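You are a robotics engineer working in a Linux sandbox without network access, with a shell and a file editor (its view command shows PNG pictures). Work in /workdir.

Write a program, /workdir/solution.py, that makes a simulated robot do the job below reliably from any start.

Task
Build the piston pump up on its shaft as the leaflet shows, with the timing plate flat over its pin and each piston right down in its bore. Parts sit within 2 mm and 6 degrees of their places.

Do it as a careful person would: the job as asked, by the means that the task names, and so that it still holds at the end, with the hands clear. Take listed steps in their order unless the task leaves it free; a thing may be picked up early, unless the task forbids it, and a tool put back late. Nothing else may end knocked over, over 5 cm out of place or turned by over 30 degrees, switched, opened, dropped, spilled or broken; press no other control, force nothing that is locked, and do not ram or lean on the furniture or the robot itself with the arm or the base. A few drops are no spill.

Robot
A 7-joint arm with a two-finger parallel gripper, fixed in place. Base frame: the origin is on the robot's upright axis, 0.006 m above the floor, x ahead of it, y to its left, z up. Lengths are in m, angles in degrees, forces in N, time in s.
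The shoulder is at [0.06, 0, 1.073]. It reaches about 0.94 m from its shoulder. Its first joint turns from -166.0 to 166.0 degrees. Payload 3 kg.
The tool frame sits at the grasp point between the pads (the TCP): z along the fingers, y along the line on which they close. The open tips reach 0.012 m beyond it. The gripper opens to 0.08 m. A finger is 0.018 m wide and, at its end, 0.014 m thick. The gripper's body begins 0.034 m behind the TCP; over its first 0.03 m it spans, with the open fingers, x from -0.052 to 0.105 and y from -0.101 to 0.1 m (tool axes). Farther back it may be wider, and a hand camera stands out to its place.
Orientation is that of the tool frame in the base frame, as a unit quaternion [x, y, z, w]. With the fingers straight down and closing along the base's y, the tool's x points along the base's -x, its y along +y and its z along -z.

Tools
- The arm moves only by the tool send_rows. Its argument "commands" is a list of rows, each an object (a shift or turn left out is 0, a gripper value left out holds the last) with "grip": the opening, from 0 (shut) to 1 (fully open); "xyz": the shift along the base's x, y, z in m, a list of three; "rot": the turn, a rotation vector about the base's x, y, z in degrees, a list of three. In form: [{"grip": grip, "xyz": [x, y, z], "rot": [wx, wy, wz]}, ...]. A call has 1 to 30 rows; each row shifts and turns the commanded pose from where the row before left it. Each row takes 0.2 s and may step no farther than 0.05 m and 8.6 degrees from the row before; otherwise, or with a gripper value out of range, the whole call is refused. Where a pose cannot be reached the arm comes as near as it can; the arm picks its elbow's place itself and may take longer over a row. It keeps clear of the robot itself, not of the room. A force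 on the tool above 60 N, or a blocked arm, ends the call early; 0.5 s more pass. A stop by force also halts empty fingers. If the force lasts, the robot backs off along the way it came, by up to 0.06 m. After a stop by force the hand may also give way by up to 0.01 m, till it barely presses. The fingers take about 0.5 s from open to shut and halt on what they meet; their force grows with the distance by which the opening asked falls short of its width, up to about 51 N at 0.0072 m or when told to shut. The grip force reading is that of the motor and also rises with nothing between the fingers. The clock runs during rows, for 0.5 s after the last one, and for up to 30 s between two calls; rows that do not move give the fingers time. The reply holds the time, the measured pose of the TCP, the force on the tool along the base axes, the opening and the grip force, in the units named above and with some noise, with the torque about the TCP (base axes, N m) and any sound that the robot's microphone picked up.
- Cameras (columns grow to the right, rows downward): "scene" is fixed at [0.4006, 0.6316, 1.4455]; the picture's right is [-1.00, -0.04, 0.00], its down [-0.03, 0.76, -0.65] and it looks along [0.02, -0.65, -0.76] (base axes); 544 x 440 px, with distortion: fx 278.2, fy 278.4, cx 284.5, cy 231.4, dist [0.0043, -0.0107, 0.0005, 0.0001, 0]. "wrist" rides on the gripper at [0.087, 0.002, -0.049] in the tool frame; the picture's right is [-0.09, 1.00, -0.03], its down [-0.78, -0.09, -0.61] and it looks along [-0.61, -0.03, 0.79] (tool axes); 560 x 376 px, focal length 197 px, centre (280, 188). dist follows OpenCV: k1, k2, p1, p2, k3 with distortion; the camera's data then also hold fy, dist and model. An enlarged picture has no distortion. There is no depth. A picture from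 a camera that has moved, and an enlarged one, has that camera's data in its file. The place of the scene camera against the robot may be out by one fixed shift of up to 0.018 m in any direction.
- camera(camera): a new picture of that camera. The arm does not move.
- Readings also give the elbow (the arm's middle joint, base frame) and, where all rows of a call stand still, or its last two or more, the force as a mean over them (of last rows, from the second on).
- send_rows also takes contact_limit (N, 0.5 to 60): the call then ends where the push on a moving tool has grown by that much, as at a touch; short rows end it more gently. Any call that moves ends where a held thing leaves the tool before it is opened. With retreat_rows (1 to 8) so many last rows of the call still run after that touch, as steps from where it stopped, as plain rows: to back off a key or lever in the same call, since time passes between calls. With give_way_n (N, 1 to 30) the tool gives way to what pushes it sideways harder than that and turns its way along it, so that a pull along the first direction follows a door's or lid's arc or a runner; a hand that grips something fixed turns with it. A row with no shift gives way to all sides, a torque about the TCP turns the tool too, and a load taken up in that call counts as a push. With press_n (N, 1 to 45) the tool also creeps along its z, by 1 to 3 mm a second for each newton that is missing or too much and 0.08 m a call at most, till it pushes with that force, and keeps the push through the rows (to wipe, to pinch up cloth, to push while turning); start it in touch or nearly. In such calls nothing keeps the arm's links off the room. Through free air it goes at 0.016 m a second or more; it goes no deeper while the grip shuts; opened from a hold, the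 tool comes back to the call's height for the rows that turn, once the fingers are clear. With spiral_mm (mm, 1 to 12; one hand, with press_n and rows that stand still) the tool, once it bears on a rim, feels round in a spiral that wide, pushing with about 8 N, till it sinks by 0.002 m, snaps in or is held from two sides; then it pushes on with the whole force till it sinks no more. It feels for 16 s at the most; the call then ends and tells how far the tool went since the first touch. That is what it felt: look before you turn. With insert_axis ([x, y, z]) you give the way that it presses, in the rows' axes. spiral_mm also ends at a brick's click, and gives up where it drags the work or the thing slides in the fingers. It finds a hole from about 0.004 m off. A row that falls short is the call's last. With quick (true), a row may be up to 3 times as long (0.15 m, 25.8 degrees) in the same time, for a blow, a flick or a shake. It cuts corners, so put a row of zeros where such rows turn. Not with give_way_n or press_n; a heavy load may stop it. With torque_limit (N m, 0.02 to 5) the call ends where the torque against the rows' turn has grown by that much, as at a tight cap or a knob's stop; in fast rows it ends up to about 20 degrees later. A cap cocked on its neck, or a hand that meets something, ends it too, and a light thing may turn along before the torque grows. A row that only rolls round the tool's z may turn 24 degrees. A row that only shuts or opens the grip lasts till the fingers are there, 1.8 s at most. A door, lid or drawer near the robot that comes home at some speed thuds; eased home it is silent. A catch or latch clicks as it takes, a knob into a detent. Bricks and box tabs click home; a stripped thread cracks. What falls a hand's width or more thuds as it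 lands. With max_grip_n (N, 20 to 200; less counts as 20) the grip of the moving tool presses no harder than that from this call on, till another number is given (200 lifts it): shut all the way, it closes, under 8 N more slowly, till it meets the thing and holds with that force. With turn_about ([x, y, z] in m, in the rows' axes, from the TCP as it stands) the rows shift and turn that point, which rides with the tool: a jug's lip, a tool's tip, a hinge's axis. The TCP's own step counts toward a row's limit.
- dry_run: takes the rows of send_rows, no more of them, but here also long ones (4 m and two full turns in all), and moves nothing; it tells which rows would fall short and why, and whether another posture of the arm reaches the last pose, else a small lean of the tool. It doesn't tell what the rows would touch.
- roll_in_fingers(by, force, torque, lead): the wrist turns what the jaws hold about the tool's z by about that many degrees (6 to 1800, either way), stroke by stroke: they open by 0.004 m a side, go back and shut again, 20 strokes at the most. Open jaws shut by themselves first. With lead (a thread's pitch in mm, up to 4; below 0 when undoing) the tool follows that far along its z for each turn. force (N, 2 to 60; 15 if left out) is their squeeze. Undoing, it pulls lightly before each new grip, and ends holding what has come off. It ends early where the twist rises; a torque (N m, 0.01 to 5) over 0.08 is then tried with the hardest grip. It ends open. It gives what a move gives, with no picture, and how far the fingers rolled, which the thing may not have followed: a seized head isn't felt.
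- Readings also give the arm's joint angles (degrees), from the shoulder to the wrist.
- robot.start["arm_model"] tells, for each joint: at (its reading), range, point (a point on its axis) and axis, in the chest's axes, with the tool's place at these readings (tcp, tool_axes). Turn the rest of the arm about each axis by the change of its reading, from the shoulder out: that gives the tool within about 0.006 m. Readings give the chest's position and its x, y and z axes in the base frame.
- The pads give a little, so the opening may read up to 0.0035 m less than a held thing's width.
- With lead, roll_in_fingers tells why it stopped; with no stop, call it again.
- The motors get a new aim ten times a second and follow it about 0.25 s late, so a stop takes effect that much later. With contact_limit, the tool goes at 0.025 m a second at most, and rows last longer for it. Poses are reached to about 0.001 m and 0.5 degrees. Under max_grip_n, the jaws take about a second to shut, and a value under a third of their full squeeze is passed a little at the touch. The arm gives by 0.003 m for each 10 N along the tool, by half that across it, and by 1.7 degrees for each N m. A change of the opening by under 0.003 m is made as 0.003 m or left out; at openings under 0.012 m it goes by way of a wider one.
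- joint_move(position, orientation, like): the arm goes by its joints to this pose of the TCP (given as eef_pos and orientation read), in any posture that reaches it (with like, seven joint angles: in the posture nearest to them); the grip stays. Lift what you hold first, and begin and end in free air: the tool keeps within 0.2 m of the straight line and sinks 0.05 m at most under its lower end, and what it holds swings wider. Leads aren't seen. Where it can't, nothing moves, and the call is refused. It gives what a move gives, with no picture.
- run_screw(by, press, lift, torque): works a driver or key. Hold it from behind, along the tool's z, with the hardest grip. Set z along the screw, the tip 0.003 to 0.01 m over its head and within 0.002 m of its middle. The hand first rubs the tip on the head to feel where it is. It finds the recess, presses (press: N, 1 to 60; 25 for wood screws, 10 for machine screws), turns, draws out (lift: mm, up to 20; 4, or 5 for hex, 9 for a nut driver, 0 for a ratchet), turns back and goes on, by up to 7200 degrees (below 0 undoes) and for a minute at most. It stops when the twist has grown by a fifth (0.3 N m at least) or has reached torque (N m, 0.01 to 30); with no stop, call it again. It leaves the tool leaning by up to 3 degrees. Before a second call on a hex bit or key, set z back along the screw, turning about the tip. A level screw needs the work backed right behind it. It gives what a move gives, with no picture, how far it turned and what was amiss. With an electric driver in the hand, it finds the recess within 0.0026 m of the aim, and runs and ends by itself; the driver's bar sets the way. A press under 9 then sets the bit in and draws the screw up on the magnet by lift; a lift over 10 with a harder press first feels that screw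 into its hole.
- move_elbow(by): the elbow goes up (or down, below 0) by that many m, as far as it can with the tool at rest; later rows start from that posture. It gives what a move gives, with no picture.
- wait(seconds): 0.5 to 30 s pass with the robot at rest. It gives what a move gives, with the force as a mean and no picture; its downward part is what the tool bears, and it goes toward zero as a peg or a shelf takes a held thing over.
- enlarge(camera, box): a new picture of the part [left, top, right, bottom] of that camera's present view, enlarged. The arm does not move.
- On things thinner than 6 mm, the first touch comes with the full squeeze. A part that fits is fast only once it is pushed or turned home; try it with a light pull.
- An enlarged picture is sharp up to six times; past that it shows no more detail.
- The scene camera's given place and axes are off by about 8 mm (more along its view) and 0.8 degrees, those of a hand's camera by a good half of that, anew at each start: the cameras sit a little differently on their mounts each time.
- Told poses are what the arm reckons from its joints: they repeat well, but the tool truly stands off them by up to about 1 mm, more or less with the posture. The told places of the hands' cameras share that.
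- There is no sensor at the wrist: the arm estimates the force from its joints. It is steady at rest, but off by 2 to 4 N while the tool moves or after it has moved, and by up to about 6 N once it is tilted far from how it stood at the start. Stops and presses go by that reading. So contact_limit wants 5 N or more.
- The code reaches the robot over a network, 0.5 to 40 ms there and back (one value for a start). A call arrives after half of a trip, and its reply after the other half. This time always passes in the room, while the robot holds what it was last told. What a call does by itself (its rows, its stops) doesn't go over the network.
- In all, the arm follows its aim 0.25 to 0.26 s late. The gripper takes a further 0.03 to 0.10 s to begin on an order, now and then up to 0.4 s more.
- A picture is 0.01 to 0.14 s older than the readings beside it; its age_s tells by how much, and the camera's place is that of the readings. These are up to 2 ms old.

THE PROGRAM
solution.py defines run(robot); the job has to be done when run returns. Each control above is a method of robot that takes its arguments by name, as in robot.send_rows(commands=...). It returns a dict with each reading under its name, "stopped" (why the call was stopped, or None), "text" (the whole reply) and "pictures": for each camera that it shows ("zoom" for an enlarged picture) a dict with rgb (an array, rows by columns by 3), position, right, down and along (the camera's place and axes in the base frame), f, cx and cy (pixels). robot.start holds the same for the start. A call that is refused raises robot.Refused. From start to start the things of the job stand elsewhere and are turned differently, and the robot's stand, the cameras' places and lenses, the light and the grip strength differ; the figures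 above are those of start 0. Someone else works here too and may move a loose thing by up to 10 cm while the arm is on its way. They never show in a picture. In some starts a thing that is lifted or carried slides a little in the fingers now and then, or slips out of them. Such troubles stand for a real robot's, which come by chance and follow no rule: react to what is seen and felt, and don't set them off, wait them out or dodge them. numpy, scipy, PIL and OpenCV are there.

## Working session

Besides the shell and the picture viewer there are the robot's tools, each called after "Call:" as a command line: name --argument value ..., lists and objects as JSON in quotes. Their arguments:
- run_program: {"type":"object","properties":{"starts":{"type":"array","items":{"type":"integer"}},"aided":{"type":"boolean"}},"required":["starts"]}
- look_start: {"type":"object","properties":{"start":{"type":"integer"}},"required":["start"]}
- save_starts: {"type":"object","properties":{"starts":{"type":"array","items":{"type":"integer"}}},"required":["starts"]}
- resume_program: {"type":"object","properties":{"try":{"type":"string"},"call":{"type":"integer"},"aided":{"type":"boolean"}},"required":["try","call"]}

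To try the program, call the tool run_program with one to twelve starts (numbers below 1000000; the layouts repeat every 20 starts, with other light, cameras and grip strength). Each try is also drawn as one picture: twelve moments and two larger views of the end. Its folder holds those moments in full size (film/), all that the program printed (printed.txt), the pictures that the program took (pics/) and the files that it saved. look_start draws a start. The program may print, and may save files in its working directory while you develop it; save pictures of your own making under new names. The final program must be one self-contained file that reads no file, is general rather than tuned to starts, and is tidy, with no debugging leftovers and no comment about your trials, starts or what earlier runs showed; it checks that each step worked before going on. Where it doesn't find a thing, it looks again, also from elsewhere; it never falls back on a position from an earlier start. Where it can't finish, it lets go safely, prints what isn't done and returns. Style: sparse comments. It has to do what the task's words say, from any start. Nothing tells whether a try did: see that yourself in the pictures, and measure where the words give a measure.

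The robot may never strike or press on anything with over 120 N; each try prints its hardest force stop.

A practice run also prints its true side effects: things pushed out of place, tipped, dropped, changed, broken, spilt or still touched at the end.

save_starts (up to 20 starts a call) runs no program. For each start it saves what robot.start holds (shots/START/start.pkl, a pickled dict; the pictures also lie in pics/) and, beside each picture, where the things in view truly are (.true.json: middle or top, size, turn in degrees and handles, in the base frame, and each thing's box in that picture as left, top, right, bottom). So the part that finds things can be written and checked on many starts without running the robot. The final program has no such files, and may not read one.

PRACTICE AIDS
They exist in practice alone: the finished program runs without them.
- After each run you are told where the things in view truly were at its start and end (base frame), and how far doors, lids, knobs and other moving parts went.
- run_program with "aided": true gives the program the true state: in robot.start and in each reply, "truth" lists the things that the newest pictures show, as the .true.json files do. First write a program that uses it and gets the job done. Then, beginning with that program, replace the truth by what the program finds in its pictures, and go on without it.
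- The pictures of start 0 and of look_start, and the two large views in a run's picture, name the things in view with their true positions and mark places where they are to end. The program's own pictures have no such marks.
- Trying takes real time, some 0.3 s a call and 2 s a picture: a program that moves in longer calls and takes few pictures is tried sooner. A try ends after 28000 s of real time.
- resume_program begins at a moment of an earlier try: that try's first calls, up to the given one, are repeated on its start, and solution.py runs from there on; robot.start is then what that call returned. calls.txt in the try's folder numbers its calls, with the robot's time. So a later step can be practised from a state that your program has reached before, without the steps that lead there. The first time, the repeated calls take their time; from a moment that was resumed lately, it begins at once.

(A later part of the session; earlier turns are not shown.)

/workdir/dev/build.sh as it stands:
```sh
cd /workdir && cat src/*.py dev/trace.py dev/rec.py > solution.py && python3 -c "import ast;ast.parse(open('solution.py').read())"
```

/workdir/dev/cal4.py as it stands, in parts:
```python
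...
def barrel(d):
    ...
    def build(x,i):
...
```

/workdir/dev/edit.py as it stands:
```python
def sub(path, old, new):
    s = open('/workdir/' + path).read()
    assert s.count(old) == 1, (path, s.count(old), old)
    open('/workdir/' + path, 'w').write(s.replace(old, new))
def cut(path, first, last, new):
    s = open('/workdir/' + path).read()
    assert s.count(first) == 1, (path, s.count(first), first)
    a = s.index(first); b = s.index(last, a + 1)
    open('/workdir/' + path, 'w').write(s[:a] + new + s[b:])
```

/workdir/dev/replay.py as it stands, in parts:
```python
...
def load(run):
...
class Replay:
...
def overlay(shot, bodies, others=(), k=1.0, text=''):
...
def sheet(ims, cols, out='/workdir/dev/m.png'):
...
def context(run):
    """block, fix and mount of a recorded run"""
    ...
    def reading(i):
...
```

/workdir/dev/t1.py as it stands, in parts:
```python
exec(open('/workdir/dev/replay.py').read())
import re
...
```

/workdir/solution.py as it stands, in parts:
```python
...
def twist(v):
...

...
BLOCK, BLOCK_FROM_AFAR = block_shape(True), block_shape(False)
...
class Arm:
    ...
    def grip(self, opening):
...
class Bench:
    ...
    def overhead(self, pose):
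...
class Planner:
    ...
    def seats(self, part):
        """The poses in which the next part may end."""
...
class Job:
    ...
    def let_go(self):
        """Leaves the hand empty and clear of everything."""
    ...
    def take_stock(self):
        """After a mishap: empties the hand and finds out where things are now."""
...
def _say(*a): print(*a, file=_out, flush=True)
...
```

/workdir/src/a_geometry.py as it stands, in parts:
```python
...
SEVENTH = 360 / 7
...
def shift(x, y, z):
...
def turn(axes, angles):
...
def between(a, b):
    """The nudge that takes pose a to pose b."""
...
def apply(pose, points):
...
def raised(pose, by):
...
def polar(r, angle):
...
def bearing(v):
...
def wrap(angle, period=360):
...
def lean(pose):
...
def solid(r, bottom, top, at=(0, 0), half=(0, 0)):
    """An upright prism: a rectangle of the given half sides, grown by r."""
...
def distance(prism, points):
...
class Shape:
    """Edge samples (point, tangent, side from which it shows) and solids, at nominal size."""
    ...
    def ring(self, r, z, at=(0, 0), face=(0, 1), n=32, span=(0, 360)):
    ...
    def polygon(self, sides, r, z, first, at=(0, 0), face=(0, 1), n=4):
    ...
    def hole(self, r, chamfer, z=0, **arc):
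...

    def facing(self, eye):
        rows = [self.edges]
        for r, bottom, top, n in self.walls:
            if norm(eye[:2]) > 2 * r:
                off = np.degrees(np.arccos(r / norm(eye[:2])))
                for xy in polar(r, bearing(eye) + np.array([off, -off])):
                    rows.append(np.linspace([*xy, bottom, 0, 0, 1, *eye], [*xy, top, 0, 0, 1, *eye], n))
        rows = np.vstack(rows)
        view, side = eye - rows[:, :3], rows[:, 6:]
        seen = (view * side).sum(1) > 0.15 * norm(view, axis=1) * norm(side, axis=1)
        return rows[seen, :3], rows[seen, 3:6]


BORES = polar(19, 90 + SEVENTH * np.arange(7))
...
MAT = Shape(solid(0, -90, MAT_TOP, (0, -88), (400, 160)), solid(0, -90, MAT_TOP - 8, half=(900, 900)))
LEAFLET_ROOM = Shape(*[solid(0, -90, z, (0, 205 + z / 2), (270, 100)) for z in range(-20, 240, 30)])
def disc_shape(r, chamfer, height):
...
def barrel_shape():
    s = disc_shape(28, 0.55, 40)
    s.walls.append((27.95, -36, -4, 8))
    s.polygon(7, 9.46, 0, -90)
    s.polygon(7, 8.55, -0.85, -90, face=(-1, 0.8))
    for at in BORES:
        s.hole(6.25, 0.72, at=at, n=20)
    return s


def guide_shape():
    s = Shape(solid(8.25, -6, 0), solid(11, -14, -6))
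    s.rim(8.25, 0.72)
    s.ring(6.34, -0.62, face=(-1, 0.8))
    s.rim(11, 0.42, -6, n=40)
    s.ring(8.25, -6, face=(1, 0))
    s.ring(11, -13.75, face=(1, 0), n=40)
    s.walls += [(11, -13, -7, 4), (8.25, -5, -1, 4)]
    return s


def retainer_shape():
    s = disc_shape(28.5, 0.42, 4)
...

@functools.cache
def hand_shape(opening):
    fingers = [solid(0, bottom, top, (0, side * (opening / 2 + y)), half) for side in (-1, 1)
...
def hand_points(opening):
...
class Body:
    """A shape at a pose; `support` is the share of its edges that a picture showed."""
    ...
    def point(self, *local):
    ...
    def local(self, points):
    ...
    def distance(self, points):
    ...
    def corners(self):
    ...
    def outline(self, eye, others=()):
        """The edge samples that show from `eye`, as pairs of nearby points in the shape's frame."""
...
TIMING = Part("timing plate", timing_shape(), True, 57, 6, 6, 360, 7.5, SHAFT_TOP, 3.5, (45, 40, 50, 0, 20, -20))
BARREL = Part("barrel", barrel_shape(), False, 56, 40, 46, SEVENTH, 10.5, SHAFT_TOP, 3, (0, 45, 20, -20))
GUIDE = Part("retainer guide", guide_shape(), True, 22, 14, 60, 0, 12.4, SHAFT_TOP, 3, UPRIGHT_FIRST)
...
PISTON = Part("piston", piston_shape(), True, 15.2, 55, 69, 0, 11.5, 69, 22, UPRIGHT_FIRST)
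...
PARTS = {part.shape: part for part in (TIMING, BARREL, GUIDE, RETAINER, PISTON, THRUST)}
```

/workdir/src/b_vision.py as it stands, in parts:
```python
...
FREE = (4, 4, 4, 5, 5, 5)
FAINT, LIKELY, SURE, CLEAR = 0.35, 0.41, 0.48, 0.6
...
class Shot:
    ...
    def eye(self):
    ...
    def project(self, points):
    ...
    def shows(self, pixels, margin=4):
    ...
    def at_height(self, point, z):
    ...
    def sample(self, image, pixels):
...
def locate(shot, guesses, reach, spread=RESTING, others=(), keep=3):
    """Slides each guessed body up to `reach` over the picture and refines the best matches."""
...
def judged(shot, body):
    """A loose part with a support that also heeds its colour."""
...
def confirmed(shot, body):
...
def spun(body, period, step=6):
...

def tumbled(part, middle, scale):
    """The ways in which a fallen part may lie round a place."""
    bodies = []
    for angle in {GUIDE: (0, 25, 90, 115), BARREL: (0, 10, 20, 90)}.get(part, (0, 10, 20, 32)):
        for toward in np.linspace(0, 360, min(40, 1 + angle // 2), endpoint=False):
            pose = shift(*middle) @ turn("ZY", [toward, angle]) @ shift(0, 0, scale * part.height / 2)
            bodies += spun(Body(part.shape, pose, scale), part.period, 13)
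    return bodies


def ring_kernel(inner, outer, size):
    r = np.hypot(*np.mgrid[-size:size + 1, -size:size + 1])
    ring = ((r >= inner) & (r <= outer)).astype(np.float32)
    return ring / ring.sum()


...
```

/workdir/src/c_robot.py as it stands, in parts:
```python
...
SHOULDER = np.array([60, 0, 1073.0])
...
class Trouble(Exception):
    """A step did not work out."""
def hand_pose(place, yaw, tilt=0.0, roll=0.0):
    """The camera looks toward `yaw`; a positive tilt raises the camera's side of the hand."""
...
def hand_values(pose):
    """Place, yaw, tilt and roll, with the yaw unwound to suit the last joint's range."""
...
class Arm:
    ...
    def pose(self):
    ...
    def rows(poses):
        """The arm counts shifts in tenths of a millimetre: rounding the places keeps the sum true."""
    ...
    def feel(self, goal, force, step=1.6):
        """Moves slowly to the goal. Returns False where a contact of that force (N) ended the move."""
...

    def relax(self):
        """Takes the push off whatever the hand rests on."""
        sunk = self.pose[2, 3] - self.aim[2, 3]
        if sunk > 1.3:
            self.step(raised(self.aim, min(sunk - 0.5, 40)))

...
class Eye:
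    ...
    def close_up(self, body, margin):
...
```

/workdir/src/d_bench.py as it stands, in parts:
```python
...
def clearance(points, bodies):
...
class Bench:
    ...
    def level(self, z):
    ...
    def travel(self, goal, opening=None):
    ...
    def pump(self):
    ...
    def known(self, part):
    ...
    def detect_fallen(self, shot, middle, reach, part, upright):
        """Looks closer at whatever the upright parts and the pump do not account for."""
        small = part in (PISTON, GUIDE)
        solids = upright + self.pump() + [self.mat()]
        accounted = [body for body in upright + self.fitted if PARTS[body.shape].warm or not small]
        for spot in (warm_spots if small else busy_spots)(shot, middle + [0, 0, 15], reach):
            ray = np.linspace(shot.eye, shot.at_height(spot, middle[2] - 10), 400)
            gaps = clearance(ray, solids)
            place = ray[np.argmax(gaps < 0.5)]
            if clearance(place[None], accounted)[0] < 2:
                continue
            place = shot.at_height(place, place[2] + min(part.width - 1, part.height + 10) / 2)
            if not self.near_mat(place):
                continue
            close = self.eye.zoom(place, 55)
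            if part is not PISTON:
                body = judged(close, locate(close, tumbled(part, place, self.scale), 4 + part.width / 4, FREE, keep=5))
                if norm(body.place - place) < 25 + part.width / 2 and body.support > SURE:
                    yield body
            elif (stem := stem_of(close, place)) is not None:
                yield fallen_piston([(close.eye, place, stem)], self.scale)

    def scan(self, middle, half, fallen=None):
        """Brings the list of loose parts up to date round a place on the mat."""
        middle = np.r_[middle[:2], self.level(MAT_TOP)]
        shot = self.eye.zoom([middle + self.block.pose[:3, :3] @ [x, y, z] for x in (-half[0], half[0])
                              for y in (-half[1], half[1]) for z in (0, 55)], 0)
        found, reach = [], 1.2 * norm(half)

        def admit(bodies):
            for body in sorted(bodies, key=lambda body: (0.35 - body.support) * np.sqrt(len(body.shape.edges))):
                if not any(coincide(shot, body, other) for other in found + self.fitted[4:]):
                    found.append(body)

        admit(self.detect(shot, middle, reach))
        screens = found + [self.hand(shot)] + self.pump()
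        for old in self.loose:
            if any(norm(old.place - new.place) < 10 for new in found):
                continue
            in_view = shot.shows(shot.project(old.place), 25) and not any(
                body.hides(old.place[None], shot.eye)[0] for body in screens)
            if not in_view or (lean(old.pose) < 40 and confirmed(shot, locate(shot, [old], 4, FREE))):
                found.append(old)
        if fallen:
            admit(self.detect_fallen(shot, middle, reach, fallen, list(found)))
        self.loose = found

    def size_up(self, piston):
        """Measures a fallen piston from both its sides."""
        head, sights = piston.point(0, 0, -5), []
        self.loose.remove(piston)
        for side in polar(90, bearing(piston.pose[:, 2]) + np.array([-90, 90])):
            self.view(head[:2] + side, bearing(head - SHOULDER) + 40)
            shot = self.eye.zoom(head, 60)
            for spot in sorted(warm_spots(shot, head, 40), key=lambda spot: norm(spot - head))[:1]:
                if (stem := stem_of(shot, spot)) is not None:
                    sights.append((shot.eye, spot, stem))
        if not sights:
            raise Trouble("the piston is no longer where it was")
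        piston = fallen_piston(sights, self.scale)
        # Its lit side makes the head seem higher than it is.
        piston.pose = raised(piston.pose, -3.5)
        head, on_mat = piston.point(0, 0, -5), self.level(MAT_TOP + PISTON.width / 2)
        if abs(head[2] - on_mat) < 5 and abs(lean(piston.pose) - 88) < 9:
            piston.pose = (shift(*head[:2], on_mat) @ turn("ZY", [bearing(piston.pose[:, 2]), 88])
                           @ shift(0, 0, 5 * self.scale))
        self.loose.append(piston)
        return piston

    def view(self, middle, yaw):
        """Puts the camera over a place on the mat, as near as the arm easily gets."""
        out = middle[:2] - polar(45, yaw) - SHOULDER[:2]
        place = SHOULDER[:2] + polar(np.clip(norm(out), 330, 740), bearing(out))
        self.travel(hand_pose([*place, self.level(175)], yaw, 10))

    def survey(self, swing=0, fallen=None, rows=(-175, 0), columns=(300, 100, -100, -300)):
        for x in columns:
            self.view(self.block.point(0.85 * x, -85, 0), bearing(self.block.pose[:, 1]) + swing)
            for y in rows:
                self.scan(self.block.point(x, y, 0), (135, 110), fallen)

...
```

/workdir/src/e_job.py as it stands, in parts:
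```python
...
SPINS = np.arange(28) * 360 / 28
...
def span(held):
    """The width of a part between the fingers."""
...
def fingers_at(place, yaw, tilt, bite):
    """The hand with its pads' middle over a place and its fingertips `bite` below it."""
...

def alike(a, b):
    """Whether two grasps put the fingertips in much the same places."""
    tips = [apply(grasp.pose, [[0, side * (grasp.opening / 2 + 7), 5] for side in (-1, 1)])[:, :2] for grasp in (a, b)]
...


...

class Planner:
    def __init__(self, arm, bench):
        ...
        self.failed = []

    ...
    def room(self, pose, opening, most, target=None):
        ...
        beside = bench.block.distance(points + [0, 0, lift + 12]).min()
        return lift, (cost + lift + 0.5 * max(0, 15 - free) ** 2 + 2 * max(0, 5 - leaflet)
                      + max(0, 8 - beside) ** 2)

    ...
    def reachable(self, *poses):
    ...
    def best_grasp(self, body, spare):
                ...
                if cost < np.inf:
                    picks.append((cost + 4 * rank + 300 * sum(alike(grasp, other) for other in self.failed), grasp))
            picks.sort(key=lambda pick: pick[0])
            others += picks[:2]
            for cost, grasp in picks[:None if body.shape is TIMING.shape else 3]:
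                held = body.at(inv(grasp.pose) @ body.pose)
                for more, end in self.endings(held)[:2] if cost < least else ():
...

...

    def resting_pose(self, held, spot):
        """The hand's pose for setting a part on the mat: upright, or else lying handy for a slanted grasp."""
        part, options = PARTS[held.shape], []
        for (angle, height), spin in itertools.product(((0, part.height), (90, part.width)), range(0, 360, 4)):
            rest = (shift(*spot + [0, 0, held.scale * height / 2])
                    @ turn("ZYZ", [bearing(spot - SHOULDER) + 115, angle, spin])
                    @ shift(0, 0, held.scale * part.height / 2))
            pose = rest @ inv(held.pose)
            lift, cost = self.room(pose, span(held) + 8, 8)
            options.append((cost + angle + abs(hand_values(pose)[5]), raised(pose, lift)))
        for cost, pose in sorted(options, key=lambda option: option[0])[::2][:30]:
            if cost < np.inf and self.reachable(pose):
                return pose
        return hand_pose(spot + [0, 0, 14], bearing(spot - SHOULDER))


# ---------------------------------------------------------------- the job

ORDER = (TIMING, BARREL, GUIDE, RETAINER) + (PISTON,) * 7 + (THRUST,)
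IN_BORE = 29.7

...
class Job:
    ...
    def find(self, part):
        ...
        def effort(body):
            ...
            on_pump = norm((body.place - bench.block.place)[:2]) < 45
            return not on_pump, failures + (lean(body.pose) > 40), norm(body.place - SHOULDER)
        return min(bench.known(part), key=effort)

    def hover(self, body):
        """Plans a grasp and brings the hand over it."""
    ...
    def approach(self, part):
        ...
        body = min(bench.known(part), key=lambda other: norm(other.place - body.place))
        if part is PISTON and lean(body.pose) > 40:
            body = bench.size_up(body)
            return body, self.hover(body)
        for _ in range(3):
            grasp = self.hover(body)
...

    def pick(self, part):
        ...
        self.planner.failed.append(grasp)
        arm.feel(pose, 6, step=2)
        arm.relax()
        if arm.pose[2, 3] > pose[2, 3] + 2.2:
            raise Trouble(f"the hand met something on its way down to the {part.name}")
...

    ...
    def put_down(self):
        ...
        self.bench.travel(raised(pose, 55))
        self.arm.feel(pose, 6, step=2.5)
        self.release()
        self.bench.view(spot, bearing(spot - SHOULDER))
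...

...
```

View /workdir/dev/m.png

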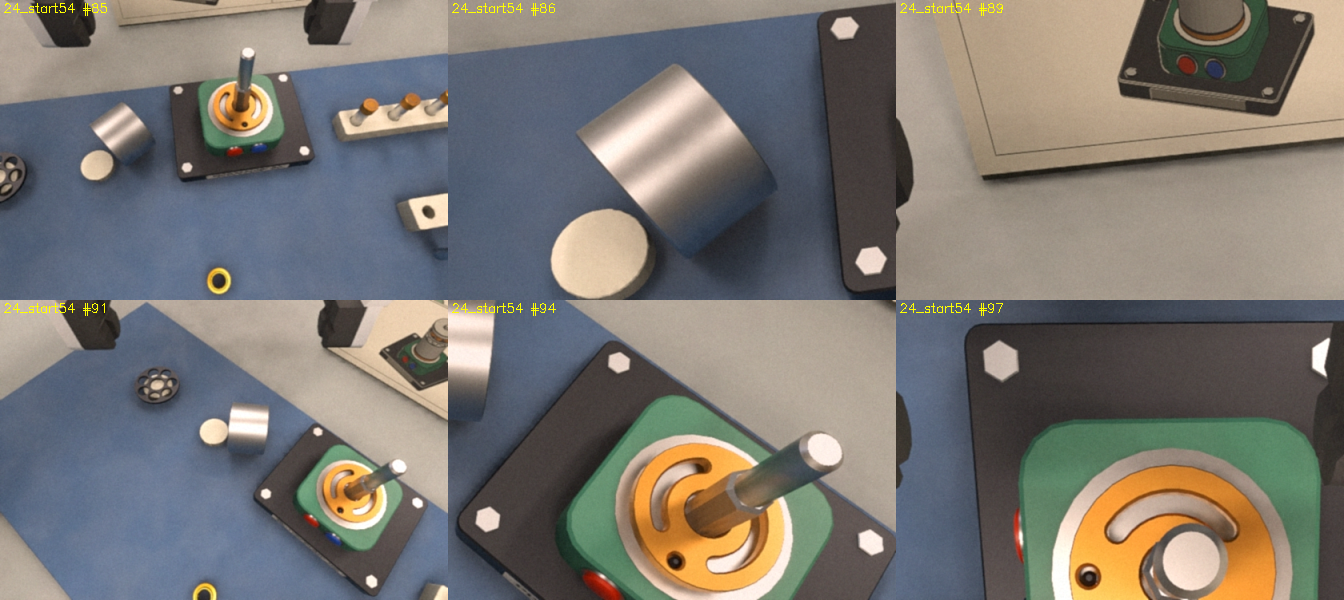

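```bash
cd /workdir && cat > dev/t2.py <<'E'
exec(open('/workdir/dev/replay.py').read())
log,block,shot,hand=context('024_start54')
c=np.array([549,354,774.]); rows=[]
for i,(n,a,r) in enumerate(log):
    if n=='enlarge' and i>80:
        s=shot(i); p=s.project(c); d=norm(c-s.eye); px=s.f/d
        if s.shows(p,min(15*px,60)): rows.append((i,bearing(s.eye-c),np.degrees(np.arcsin((s.eye-c)[2]/d)),px,s,p))
print(' '.join('%d:%d/%d/%.1f'%r[:4] for r in rows))
ims=[]
ax=np.array([1,-.2,0])
rows.sort(key=lambda r:(r[4].eye-c)@ax/norm(r[4].eye-c)*min(r[3],2))
for i,b,e,px,s,p in rows[:4]+rows[-4:]:
    g=np.dstack(np.meshgrid(*[np.linspace(-50,50,280)]*2))*px+p
    im=s.sample(s.rgb,g).astype(np.uint8)[::-1,::-1,::-1].copy(); cv2.putText(im,'%d b%d e%d'%(i,b,e),(3,12),0,.42,(0,255,255),1); ims.append(im)
sheet(ims,4)
E
python3 dev/t2.py
```

```text
83:-115/58/1.2 85:-115/58/1.2 86:-115/58/3.6 91:-108/62/1.2 92:-108/62/3.8 105:-113/57/1.2 107:-113/57/1.2 108:-113/57/3.6 147:-108/62/1.2 148:-108/62/3.7 152:-138/54/1.3 154:-138/54/1.3 155:-138/54/3.4 156:-138/54/3.4 161:-95/56/1.1 162:-95/56/3.5 168:169/76/4.8 172:174/64/1.2 173:174/64/2.6 204:-133/50/1.5 229:-87/36/0.9 232:-87/36/1.8 236:-111/49/0.8 237:-111/49/3.2 240:-111/49/1.1 241:-111/49/3.2 246:-159/53/0.8 247:-159/53/3.4 250:-159/53/1.2 251:-159/53/3.4 259:160/36/2.5 271:-172/48/0.9 272:-172/48/3.2 277:-172/48/1.3 278:-172/48/3.2 284:-125/50/1.0 285:-125/50/3.3 290:-125/50/1.4 291:-125/50/3.3 360:-75/54/1.1 362:-75/54/3.4
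```

View /workdir/dev/m.png

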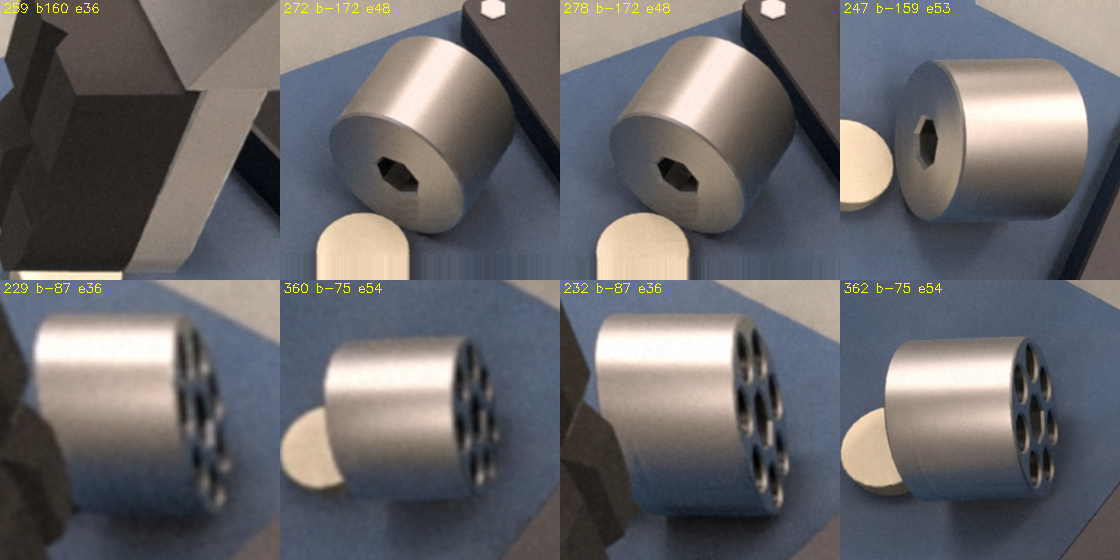

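```bash
cd /workdir && cat dev/diff.py; python3 - <<'E'
import json,glob
for f in glob.glob('/workdir/shots/14/**/*.true.json',recursive=True):
    d=json.load(open(f)); d=d if isinstance(d,list) else d.get('things',d)
    print(f,[t for t in d if 'leaf' in t['name']])
E
python3 dev/diff.py runs/022_start14 runs/024_start54; for r in runs/0*; do [ -f $r/trace.txt ] && awk -v r=$(basename $r) '/APPROACH/{p=substr($3,1,4)} /held thing left/{printf "%s:%s ", r, p}' $r/trace.txt; done
```

```text
exec(open('/workdir/dev/replay.py').read())
out=[]
for run in sys.argv[1:]:
    fs=sorted(glob.glob(run+'/film/*')); a,b=cv2.imread(fs[0]),cv2.imread(fs[-1])
    im=cv2.resize(cv2.convertScaleAbs(cv2.absdiff(a,b),alpha=3)[:,70:570],None,fx=0.62,fy=0.62,interpolation=cv2.INTER_AREA); cv2.putText(im,run[5:],(3,12),0,0.42,(0,255,255),1); out.append(im)
sheet(out,5)
/workdir/shots/14/pics/000_wrist.true.json []
/workdir/shots/14/pics/000_scene.true.json []
012_start1: 013_start1:pist 013_start1:pist 013_start1:pist 013_start4:barr 013_start4:pist 013_start4:pist 016_start11:barr 016_start11:pist 016_start4:pist 019_start4:pist 020_start15:pist 020_start15:pist 020_start16:barr 020_start4:timi 021_start4:barr 021_start4:pist 022_start22:timi 023_start48:pist 024_start54:barr 024_start59:pist 024_start59:pist 
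```

View /workdir/dev/m.png

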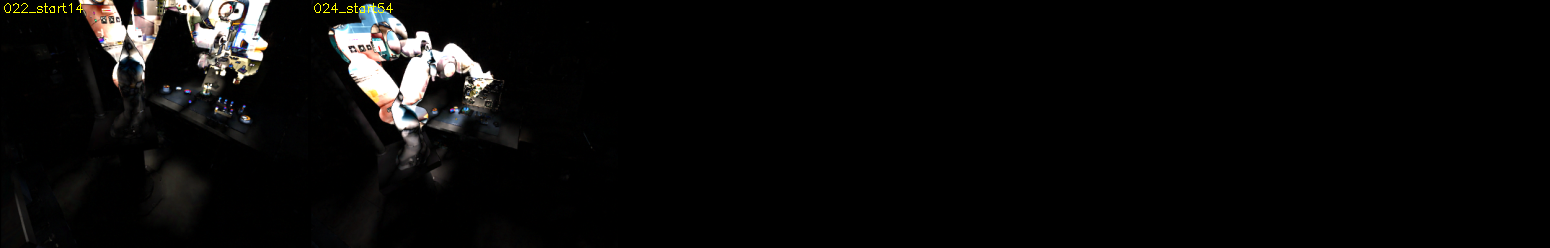

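```bash
cd /workdir && cat > dev/t3.py <<'E'
exec(open('/workdir/dev/replay.py').read())
log=load('/workdir/runs/021_start4')
for _,_,r in log:
    if isinstance(r,dict) and r.get('truth'):
        t=r['truth']; t=t if isinstance(t,list) else sum(t.values(),[])
        l=[x for x in t if 'leaf' in x['name']]
        if l: print(l[0]); break
log,block,shot,hand=context('024_start54')
print('leaflet in block frame', block.local(np.array([889,354,873.]))*block.scale)
room=Body(LEAFLET_ROOM,block.pose)
for i,(n,a,r) in enumerate(log):
    if n=='send_rows' and isinstance(r,dict):
        h=hand(i); p=apply(h.pose,hand_points(40)); d=room.distance(p).min()
        if d<-5: print(i,round(d),hand_values(h.pose).round(0),r['wrist_force'],end=' | ')
E
python3 dev/t3.py; grep -o "leaflet[^;]*" -r dev/*.txt 2>/dev/null | head -3
```

```text
{'name': 'leaflet', 'centre': [0.64, 0.707, 0.881], 'size': [0.42, 0.193, 0.265], 'yaw': -43.0, 'tilt': 0, 'foot_top_z': [0.748, 1.013]}
leaflet in block frame [ 77.87 272.36  85.4 ]
350 -74 [654. 449. 814. -47.  45.   0.] [1.6, 0.3, -2.0] | 352 -74 [654. 449. 814. -47.  45.   0.] [1.6, 0.2, -2.0] | 353 -29 [654. 449. 948. -47.  45.   0.] [-0.4, 1.5, -2.6] | 
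```

```bash
cd /workdir && cp -r src dev/src_024 && python3 - <<'E'
exec(open('dev/edit.py').read())
A,B,C,D,E='src/a_geometry.py','src/b_vision.py','src/c_robot.py','src/d_bench.py','src/e_job.py'
sub(A,'''    def facing(self, eye):''','''    def underside(self, face, height):
        """Adds the edges of another shape's top face as the bottom face."""
        self.edges = np.vstack([self.edges, face.edges * np.tile([1, 1, -1], 3) - height * np.eye(9)[2]])

    def facing(self, eye):''')
sub(A,'''    s = disc_shape(28, 0.55, 40)
    s.walls.append((27.95, -36, -4, 8))
    s.polygon(7, 9.46, 0, -90)
    s.polygon(7, 8.55, -0.85, -90, face=(-1, 0.8))
    for at in BORES:
        s.hole(6.25, 0.72, at=at, n=20)
    return s
''','''    s, bottom = disc_shape(28, 0.55, 40), Shape()
    s.walls.append((27.95, -37, -3, 14))
    for end in (s, bottom):
        end.polygon(7, 9.46, 0, -90)
        end.polygon(7, 8.55, -0.85, -90, face=(-1, 0.8))
    for at in BORES:
        s.hole(6.25, 0.72, at=at, n=20)
    bottom.ring(27.45, 0, n=56)
    s.underside(bottom, 40)
    return s
''')
sub(A,'''    s = Shape(solid(8.25, -6, 0), solid(11, -14, -6))
''','''    s, bottom = Shape(solid(8.25, -6, 0), solid(11, -14, -6)), Shape()
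''')
sub(A,'''    s.walls += [(11, -13, -7, 4), (8.25, -5, -1, 4)]
''','''    s.walls += [(11, -13, -7, 4), (8.25, -5, -1, 4)]
    bottom.ring(10.6, 0, n=40)
    bottom.hole(6.34, 0.62)
    s.underside(bottom, 14)
''')
sub(A,'''@functools.cache
def hand_shape(''','''def plain_shape(shape):
    """Only the outer rims and walls: it looks the same however it is spun."""
    s = Shape(*shape.solids)
    radii = norm(shape.edges[:, :2], axis=1)
    s.edges, s.walls = shape.edges[radii > radii.max() - 1], shape.walls
    return s


@functools.cache
def hand_shape(''')
i=open(B).read(); a=i.index('def tumbled('); b=i.index('def ring_kernel(')
open(B,'w').write(i[:a]+'''def turned_over(body):
    return body.at(body.pose @ shift(0, 0, -body.scale * PARTS[body.shape].height) @ turn("y", 180))


def tumbled(shape, middle, scale, angle):
    """A shape round a place, leaning by the angle to every side."""
    rise = shift(0, 0, scale * np.ptp(shape.edges[:, 2]) / 2)
    return [Body(shape, shift(*middle) @ turn("ZY", [toward, angle]) @ rise, scale)
            for toward in np.linspace(0, 360, 1 + int(39 * np.sin(np.radians(angle))), endpoint=False)]


def evidence(shot, body):
    """Of two readings that fit equally well, the one that explains more edges is the better."""
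    return judged(shot, body).support * np.sqrt(body.outline(shot.eye).shape[1])


def either_end(shot, body, reach, others):
    """Fits a part of which neither the spin nor the upper end is known. A plate's faces are alike."""
    part = PARTS[body.shape]
    ways = [way for way in (body, turned_over(body))
            if part in (BARREL, GUIDE) or way.local(shot.eye)[2] >= -part.height / 2]
    return max((locate(shot, spun(way, part.period), reach, FREE, others) for way in ways),
               key=lambda seen: evidence(shot, seen))


def fallen_part(shot, part, middle, scale, others):
    """The best reading of a part that lies anyhow round a place."""
    angles = {GUIDE: (0, 25, 90, 115, 155, 180), BARREL: (0, 12, 25, 38, 70, 90)}.get(part, (0, 10, 20, 32, 45, 58))
    shape = part.shape if part is GUIDE else plain_shape(part.shape)
    readings = [locate(shot, tumbled(shape, middle, scale, angle), 4 + part.width / 4, FREE, others)
                for angle in angles]
    if part is not GUIDE:
        readings = [either_end(shot, Body(part.shape, seen.pose, scale), 1, others)
                    for seen in sorted(readings, key=lambda seen: -seen.support)[:2] if seen.support > SURE]
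    readings = [judged(shot, seen) for seen in readings]
    return max(readings, key=lambda seen: seen.support, default=None)


'''+i[b:])
sub(C,'''    def relax(self):''','''    def lower(self, goal):
        """Comes down gently. The force is an estimate: a touch counts once it stops the hand twice."""
        for _ in range(4):
            height = self.pose[2, 3]
            arrived = self.feel(goal, 6, step=2)
            self.relax()
            if arrived or height - self.pose[2, 3] < 1:
                return

    def relax(self):''')
E
cat > dev/t4.py <<'E'
exec(open('/workdir/dev/replay.py').read())
log,block,shot,hand=context('024_start54')
timing=Body(TIMING.shape,raised(block.pose,6*block.scale),block.scale); pump=[block,timing]; mat=Body(MAT,block.pose,block.scale)
c=np.array([549,354,774.]); t=time.time(); n=0; ims=[]
for i,(name,a,r) in enumerate(log):
    if name=='enlarge' and 84<i<300 and log[i-1][0]=='enlarge':
        s=shot(i); spot=s.eye+s.ray(s.size/2)
        ray=np.linspace(s.eye,s.at_height(spot,735),400); place=ray[np.argmax(clearance(ray,pump+[mat])<.5)]
        place=s.at_height(place,place[2]+25); px=s.f/norm(place-s.eye)
        if not 2.4<px<4.2: continue
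        n+=1; b=fallen_part(s,BARREL,place,block.scale,pump)
        if b or norm(place-c)<40: print(i,round(norm(place-c)),b and ('%.2f'%b.support,(b.point(0,0,-20)-c).round(0),round(lean(b.pose)),round(bearing(b.pose[:,2]))))
print(n,(time.time()-t)/n)
E
python3 dev/t4.py
```

```text
86 7 ('0.68', array([-0., -0.,  1.]), 89, 160)
92 3 ('0.61', array([-2., -0.,  2.]), 85, 162)
94 102 ('0.64', array([ 54., -78.,  39.]), 91, 125)
108 7 ('0.62', array([-1., -1.,  1.]), 88, 160)
110 300 ('0.68', array([  70., -298.,    3.]), 90, -145)
148 3 ('0.60', array([ 2., -2.,  1.]), 86, -22)
156 34 None
162 8 ('0.57', array([ 1., -2.,  2.]), 90, -21)
173 9 ('0.42', array([ 0., -1.,  1.]), 90, -20)
224 314 ('0.67', array([  69., -301.,    4.]), 99, -145)
237 20 ('0.61', array([-1., -1.,  1.]), 88, 161)
241 22 ('0.60', array([-1., -1.,  1.]), 88, 161)
247 25 None
251 19 ('0.46', array([ 0., -1.,  1.]), 90, -21)
259 31 None
272 27 ('0.50', array([ 1., -1., -0.]), 90, -20)
278 25 ('0.51', array([ 1., -1., -0.]), 90, -20)
285 29 ('0.45', array([-2., -3.,  4.]), 90, 160)
291 26 ('0.39', array([ 3.,  2., -3.]), 92, 159)
92 0.48451119661331177
```

```bash
cd /workdir && cat > dev/t5.py <<'E'
exec(open('/workdir/dev/replay.py').read())
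log,block,shot,hand=context('024_start54')
c=np.array([549,354,774.]); ims=[]
b=Body(BARREL.shape,shift(*c)@turn('ZY',[-20,90])@shift(0,0,20*block.scale),block.scale)
for i in (272,247,362):
    s=shot(i); f=locate(s,spun(b,SEVENTH),3,FREE); im=overlay(s,[f],k=1.6,text=''); p=(s.size-s.project(c))*1.6
    im=cv2.getRectSubPix(im,(420,420),tuple(p)); cv2.putText(im,'%d %.2f'%(i,f.support),(3,12),0,.42,(0,255,255),1); ims.append(im)
    print(i,f.support,locate(s,[Body(plain_shape(BARREL.shape),f.pose,f.scale)],3,FREE).support, s.grain)
sheet(ims,3)
E
python3 dev/t5.py
```

```text
272 0.49667869215613386 0.6168586753506351 2.215728759765625
247 0.4811181327687169 0.6351381425086119 1.89422607421875
362 0.5702408935407705 0.591573887890672 2.0554351806640625
```

View /workdir/dev/m.png

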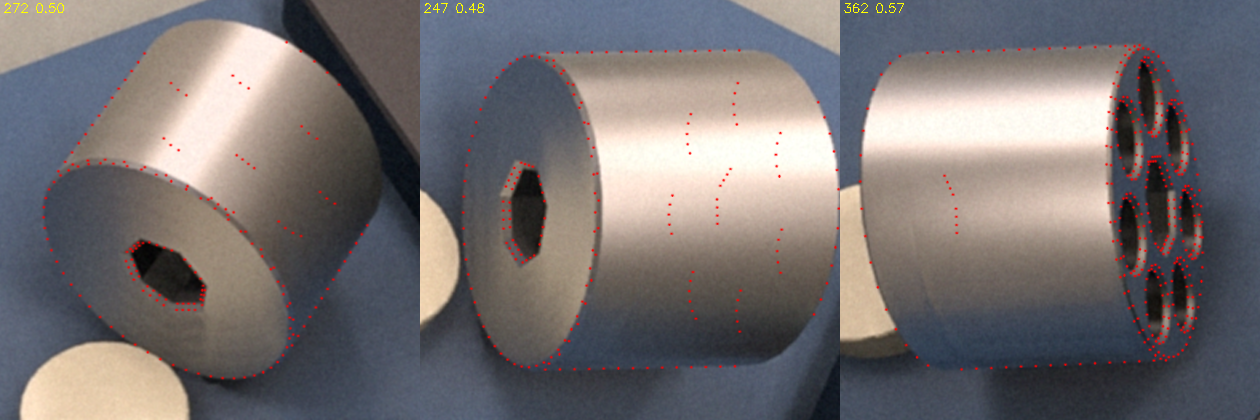

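```bash
cd /workdir && python3 - <<'E'
exec(open('dev/edit.py').read())
A,B,C,D,E='src/a_geometry.py','src/b_vision.py','src/c_robot.py','src/d_bench.py','src/e_job.py'
sub(A,'''                    rows.append(np.linspace([*xy, bottom, 0, 0, 1, *eye], [*xy, top, 0, 0, 1, *eye], n))
        rows = np.vstack(rows)
        view, side = eye - rows[:, :3], rows[:, 6:]
        seen = (view * side).sum(1) > 0.15 * norm(view, axis=1) * norm(side, axis=1)
        return rows[seen, :3], rows[seen, 3:6]
''','''                    rows.append([[*xy, z, 0, 0, 1, *eye[:2], 0] for z in np.linspace(bottom, top, n)])
        points, tangents, side = np.hsplit(np.vstack(rows), 3)
        view = eye - points
        # Of a face that is turned away, only the outer rim can show.
        away, outer = view[:, 2] * side[:, 2] < 0, np.cross(side, tangents)[:, 2] > 0
        side[away] *= np.outer(outer[away], [1, 1, 0])
        seen = (view * side).sum(1) > 0.15 * norm(view, axis=1) * norm(side, axis=1)
        return points[seen], tangents[seen]
''')
sub(D,'''            if part is not PISTON:
                body = judged(close, locate(close, tumbled(part, place, self.scale), 4 + part.width / 4, FREE, keep=5))
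                if norm(body.place - place) < 25 + part.width / 2 and body.support > SURE:
                    yield body
''','''            if part is not PISTON:
                body = fallen_part(close, part, place, self.scale, self.pump())
                if body and body.support > SURE and -6 < clearance(body.corners(), solids).min() < 25:
                    yield body
''')
sub(D,'''            if not in_view or (lean(old.pose) < 40 and confirmed(shot, locate(shot, [old], 4, FREE))):
''','''            if not in_view or (old.support and confirmed(shot, locate(shot, [old], 4, FREE, self.pump()))):
''')
sub(D,'''    def size_up(self, piston):
''','''    def view_ends(self, body):
        """Looks at a part on its side from both its ends, to tell which is its top."""
        middle, readings = body.point(0, 0, -PARTS[body.shape].height / 2), []
        self.loose.remove(body)
        for end in bearing(body.pose[:, 2]) + np.array([0, 180]):
            if not self.view(middle[:2] + polar(120, end), end + 180):
                continue
            shot = self.eye.close_up(body, 15)
            seen = either_end(shot, body, 10, self.pump() + [self.hand(shot)])
            if confirmed(shot, seen):
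                readings.append((evidence(shot, seen), seen))
        if not readings:
            raise Trouble(f"the {PARTS[body.shape].name} is no longer where it was")
        self.loose.append(max(readings, key=lambda reading: reading[0])[1])
        return self.loose[-1]

    def view_sides(self, piston):
''')
sub(E,'''            body = bench.size_up(body)
            return body, self.hover(body)
''','''            body = bench.view_sides(body)
            return body, self.hover(body)
        if part in (BARREL, GUIDE) and 40 < lean(body.pose) < 140:
            body = bench.view_ends(body)
''')
sub(E,'''        arm.feel(pose, 6, step=2)
        arm.relax()
''','''        arm.lower(pose)
''')
sub(E,"        self.arm.feel(pose, 6, step=2.5)\n","        self.arm.lower(pose)\n")
E
python3 dev/t4.py | tr -d "'(),[]" | sed 's/array//' | tr -s ' ' | paste - - -
```

```text
86 7 0.70 0. -0. -0. 90 160	87 294 0.51 67. -294. 10. 90 -145	92 3 0.67 -0. -1. 1. 90 -20
94 102 0.52 54. -79. 39. 91 124	108 7 0.70 1. -0. -0. 90 -20	110 300 0.52 70. -298. 3. 90 -145
148 3 0.66 0. -1. 1. 90 -20	156 34 None	162 8 0.62 1. -2. 2. 90 -20
173 9 0.53 0. -1. 1. 90 -21	237 20 0.69 0. -0. 0. 90 160	241 22 0.69 0. -1. 0. 90 -20
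247 25 None	251 19 0.59 0. -1. 1. 90 -20	259 31 None
272 27 0.61 1. -1. -0. 90 -20	278 25 0.61 1. -1. -0. 90 -20	285 29 0.71 1. 0. -0. 90 -20
291 26 0.73 1. 0. -0. 90 -20	92 0.5339774256167205	
```

```bash
cd /workdir && python3 - <<'E'
exec(open('dev/edit.py').read())
A,B,C,D,E='src/a_geometry.py','src/b_vision.py','src/c_robot.py','src/d_bench.py','src/e_job.py'
def swap(p,a,b,new):
    s=open(p).read(); i=s.index(a); j=s.index(b,i); open(p,'w').write(s[:i]+new+s[j:])
sub(B,"4 + part.width / 4, FREE, others)","2 + part.width / 2, FREE, others)")
swap(D,'    def view_ends(','    def view_sides(','''    def view_end(self, barrel):
        """Looks at the near end of a barrel that lies on its side, to tell its top from its bottom."""
        back = bearing(self.block.pose[:, 1])
        along = back + wrap(bearing(barrel.pose[:, 2]) - back, 180)
        self.view(barrel.place[:2] - polar(120, along), along)
        shot = self.eye.close_up(barrel, 15)
        seen = either_end(shot, barrel, 10, self.pump() + [self.hand(shot)])
        self.loose.remove(barrel)
        if seen.support < SURE:
            raise Trouble("the barrel is no longer where it was")
        self.loose.append(seen)
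        return seen

''')
swap(D,'    def view(self','    def survey(','''    def view(self, middle, yaw):
        """Puts the camera over a place on the mat, as near as the arm easily gets and clear of the leaflet."""
        easiest = bearing(middle[:2] - SHOULDER[:2]) + 45
        yaw = easiest + np.clip(wrap(yaw - easiest), -125, 125)
        x, y, _ = self.block.local([*middle[:2] - polar(45, yaw), 0])
        out = (self.block.point(x, min(y, 80), 0) - SHOULDER)[:2]
        place = SHOULDER[:2] + polar(np.clip(norm(out), 330, 740), bearing(out))
        self.travel(hand_pose([*place, self.level(175)], yaw, 10))

''')
swap(E,'def alike(','class Planner','''def likeness(a, b):
    """Counts whether two grasps put the fingertips, and then the rest of the hand, in much the same places."""
    tips = [apply(grasp.pose, [[0, side * (grasp.opening / 2 + 7), 5] for side in (-1, 1)])[:, :2] for grasp in (a, b)]
    apart = min(norm(tips[0] - other, axis=1).max() for other in (tips[1], tips[1][::-1]))
    return (apart < 3 + a.opening / 15) * (1 + 0.3 * (norm(between(a.pose, b.pose)[3:]) < 16))


def grasps(body):
    """Groups of hand poses for taking a part, the better groups first, and how much higher each may be."""
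    part = PARTS[body.shape]
    if not on_its_side(body):
        top, tilts = (body, part.tilts) if lean(body.pose) < 90 else (turned_over(body), (48, 40, -25, -15, 0))
        return [[top.pose @ fingers_at((0, 0, 0), spin, tilt, part.bite * body.scale) for spin in SPINS]
                for tilt in tilts], part.bite - 2.5
    toward, bite = bearing(body.pose[:, 2]), 7 if part is PISTON else 10
    holds = [body.point(0, 0, -depth) for depth in {PISTON: (5, 25, 45), GUIDE: (10,)}.get(part, (part.height / 2,))]
    slants = [(180, -25)] * (part is not PISTON) + [(0, 45), (0, 52), (0, 38)]
    groups = [[fingers_at(holds[0], toward + side, tilt, bite)] for side, tilt in slants]
    groups += [[fingers_at(hold, toward + side, tilt, bite) for hold in holds for side in (0, 180)]
               for tilt in (0, 20, -20)]
    if part is PISTON:
        groups.append([fingers_at(body.point(0, 0, -27.5), toward + side, 0, 6) @ shift(aside, 0, 0)
                       for side in (90, -90) for aside in (-4, 4)])
    return groups, bite - 4


''')
sub(E,"300 * sum(alike(grasp, other) for other in self.failed), grasp))","300 * sum(likeness(grasp, old) for old in self.failed), grasp))")
sub(E,"2 * max(0, 5 - leaflet)","5 * max(0, 5 - leaflet)")
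sub(E,'''            for cost, grasp in picks[:None if body.shape is TIMING.shape else 3]:
''','''            if lean(body.pose) > 40 and body.shape is not PISTON.shape:
                continue
            for cost, grasp in picks[:None if body.shape is TIMING.shape else 3]:
''')
swap(E,'    def resting_pose(','# ---------------------------------------------------------------- the job','''    def resting_pose(self, held, spot):
        """The hand's pose for setting a part on the mat: upright, or else lying handy for a slanted grasp."""
        ahead, options = bearing(spot - SHOULDER), []
        steady = 3 if held.shape is PISTON.shape else 46
        righted = bearing([-held.pose[2, 2], held.pose[0, 2]])
        for yaw, tilt in itertools.product(ahead + np.arange(-65, 160, 45), np.arange(-35, 55, 5) + righted % 5):
            body = held.at(hand_pose((0, 0, 0), yaw, tilt) @ held.pose)
            corners, leaning = body.corners(), lean(body.pose)
            pose = hand_pose(spot - [*corners.mean(0)[:2], corners[:, 2].min()], yaw, tilt)
            lift, cost = self.room(pose, span(held) + 8, 8)
            if leaning > steady:
                leaning = 200 + abs(leaning - 90) + abs(wrap(bearing(body.pose[:, 2]) - ahead - 115)) / 4
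            options.append((cost + leaning + abs(tilt) / 10, raised(pose, lift)))
        for cost, pose in sorted(options, key=lambda option: option[0])[:30]:
            if cost < np.inf and self.reachable(pose):
                return pose
        return hand_pose(spot + [0, 0, 14], ahead)


''')
sub(B,'''def turned_over(body):''','''def on_its_side(body):
    return 40 < lean(body.pose) < 140


def turned_over(body):''')
sub(E,'''        if part is PISTON and lean(body.pose) > 40:
''','''        if part is PISTON and on_its_side(body):
''')
sub(E,'''        if part in (BARREL, GUIDE) and 40 < lean(body.pose) < 140:
            body = bench.view_ends(body)
''','''        if part is BARREL and on_its_side(body):
            body = bench.view_end(body)
''')
sub(E,'''            return not on_pump, failures + (lean(body.pose) > 40), norm(body.place - SHOULDER)
''','''            doubt = norm(body.place - SHOULDER) if part is PISTON else -body.support
            return not on_pump, failures + on_its_side(body), doubt
''')
E
sh dev/build.sh; cat dev/rec.py; grep -n "left the tool" runs/024_start54/calls.txt | cut -c1-200; sed -n 70,80p runs/024_start54/calls.txt | cut -c1-120
```

```text
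# ---- development recorder
import pickle as _pk, time as _tm, traceback as _tb
class _Rec:
    def __init__(s, robot):
        s._r = robot; s.start = robot.start; s.Refused = robot.Refused; s.log = [('start', {}, s._slim(robot.start))]
    def _slim(s, rep):
        rep = dict(rep); rep['pictures'] = {k: {a: b for a, b in p.items() if a != 'rgb'} for k, p in rep.get('pictures', {}).items()}
        return rep
    def __getattr__(s, name):
        def call(**kw):
            try: rep = getattr(s._r, name)(**kw)
            except s._r.Refused as e:
                s.log.append((name, kw, str(e))); raise
            s.log.append((name, kw, s._slim(rep))); return rep
        return call
_run = run
def run(robot):
    r = _Rec(robot)
    try: _run(r)
    finally: _pk.dump(r.log, open('rec.pkl', 'wb'))
70 94.2 s send_rows
71 95.6 s send_rows
72 97.3 s send_rows
73 97.3 s dry_run
74 100.3 s send_rows
75 101.4 s send_rows
76 102.9 s send_rows
77 104.1 s send_rows
78 107.6 s send_rows
79 107.6 s enlarge
80 107.7 s enlarge
```

```bash
cd /workdir && cat > dev/mkresume.py <<'E'
import sys,re,os
os.system('sh /workdir/dev/build.sh')
run='/workdir/runs/'+sys.argv[1]; n=int(sys.argv[2])
v=[float(x) for x in re.findall(r'-?\d+\.?\d*(?:e-?\d+)?',[l for l in open(run+'/trace.txt') if l.startswith('block')][0])]
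open('/workdir/solution.py','a').write(f'''

def _resumed(self):
    v, bench = {v}, self.bench
    bench.block = Body(BLOCK, shift(*v[:3]) @ turn('z', v[3]), v[4]); self.eye.fix = twist(np.array(v[5:11]))
    _say('block', bench.block.place, v[3], v[4], np.array(v[5:11]))
    for part in ORDER[:min({n}, 4)]: bench.fitted.append(Body(part.shape, self.planner.seats(part)[0], v[4]))
    here = bench.overhead(self.arm.pose)
    self.let_go(); self.arm.grip(80); bench.survey(); bench.travel(here); self.take_stock()
Job.set_up = _resumed
''')
E
python3 dev/mkresume.py 024_start54 1; cat >> solution.py <<'E'
ORDER = ORDER[:2]
E
```

```text
(no output)
```

Call:
resume_program --try "024_start54" --call 75 --aided true

```text
start 54: the program ran to its end; ended at 258 s after 96 calls; force stops 0; side effects: none; picture: runs/025_start54/film.png
truly, at the start (base frame, m): timing plate middle [0.515, 0.369, 0.758], turned -15.0 degrees; piston barrel middle [0.345, 0.444, 0.767], turned 13.0 degrees; retainer guide middle [0.473, 0.212, 0.755], turned 47.0 degrees; retainer plate middle [0.461, 0.446, 0.757], turned -44.0 degrees; thrust plate middle [0.734, -0.06, 0.759], turned 31.0 degrees; slipper piston middle [0.674, 0.15, 0.774], turned -55.0 degrees; slipper piston middle [0.699, 0.114, 0.774], turned -55.0 degrees; slipper piston middle [0.723, 0.079, 0.774], turned -55.0 degrees; slipper piston middle [0.772, 0.02, 0.774], turned -60.0 degrees; slipper piston middle [0.583, 0.036, 0.774], turned -171.0 degrees; slipper piston middle [0.635, 0.027, 0.774], turned 113.0 degrees; slipper piston middle [0.66, -0.009, 0.774], turned 128.0 degrees
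truly, at the end (base frame, m): timing plate middle [0.621, 0.262, 0.79], turned -55.0 degrees; piston barrel middle [0.621, 0.262, 0.812], turned -106.0 degrees; retainer guide middle [0.473, 0.212, 0.755], turned 47.0 degrees; retainer plate middle [0.461, 0.446, 0.757], turned -44.0 degrees; thrust plate middle [0.734, -0.06, 0.759], turned 31.0 degrees; slipper piston middle [0.674, 0.15, 0.774], turned -55.0 degrees; slipper piston middle [0.699, 0.114, 0.774], turned -55.0 degrees; slipper piston middle [0.723, 0.079, 0.774], turned -55.0 degrees; slipper piston middle [0.772, 0.02, 0.774], turned -60.0 degrees; slipper piston middle [0.583, 0.036, 0.774], turned -171.0 degrees; port block middle [0.622, 0.262, 0.806], turned -55.0 degrees; piston pump board middle [0.554, 0.215, 0.754], turned -55.0 degrees; leaflet middle [0.889, 0.354, 0.873], turned -54.0 degrees
the hand met something on its way down to the barrel
```

```bash
cd /workdir && cut -c1-130 runs/025_*/trace.txt
```

```text
block [621.15 261.8  787.6 ] -55.05 0.9339 [-4.06  0.42 -2.86 -0.09  0.04  0.14]
#16 survey reta 0.63 guid 0.73 pist 0.74 pist 0.73 pist 0.71 pist 0.71 pist 0.73 pist 0.64 thru 0.72 pist 0.77
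#21   follow [0.14 0.2  0.03] sup 1.00
#22   inspect timi [-0.2   0.18 -0.39  0.2  -0.23 -0.15] sup 0.78
#23   inspect barr [-0.21 -2.79  1.55  4.3  -0.95 45.59] sup 0.16
#31 scan barr(567,347,773 l89 0.71)
#34 scan barr(567,347,773 l89 0.71)
#39 APPROACH barr(567,346,773 l90 0.58) [552. 353. 778. -20.  38.   0.] 66 False
#41   feel6 TOUCH [ 0.38  0.22 17.27] [1.1, 0.6, -2.7]
#42   feel6 TOUCH [ 0.98  0.42 17.17] [-0.4, 0.6, -0.1]
#42 TROUBLE the hand met something on its way down to the barrel [553. 353. 795. -21.  38.  -0.]
#48 scan barr(567,346,773 l90 0.58)
#55 APPROACH barr(566,347,774 l90 0.60) [549. 354. 776. 160.  -0.   0.] 66 False
#57   feel6 ok [ 0.09 -0.34 -0.59] [-0.1, 0.2, 0.0]
#60   feel22 ok [ 0.29  0.36 -0.61] [1.0, -0.3, -4.8]
#60 PUT DOWN
#63   in hand barr [ 0.33  0.24 -0.24  0.09  0.26  0.08] sup 0.63 w 51.9
#66   feel6 ok [ 0.43 -0.44  0.66] [-0.9, 2.5, -1.8]
#73 scan barr(437,309,784 l0 0.72)
#78 APPROACH barr(436,309,785 l0 0.68) [437. 309. 788.  83.   0.  -0.] 66 True
#80   feel6 ok [ 0.19 -0.09  0.17] [0.4, 1.7, 0.7]
#83   feel22 ok [-0.01 -0.49 -0.2 ] [-0.1, 0.5, -7.3]
#86   follow [-0.14 -0.32 -0.02] sup 1.00
#87   in hand barr [ 0.08 -0.28 -0.17  0.    0.11 -0.13] sup 0.67 w 51.9
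#90   feel13 ok [ 0.02  0.07 -0.25] [0.4, 0.2, -1.8]
#91   in hand barr [ 0.17 -0.02 -0.07  0.04  0.03  0.04] sup 0.60 w 51.9
#94   inspect barr [-0.07 -0.05 -0.36  0.15 -0.    0.1 ] sup 0.74
#94 FITTED 2
```

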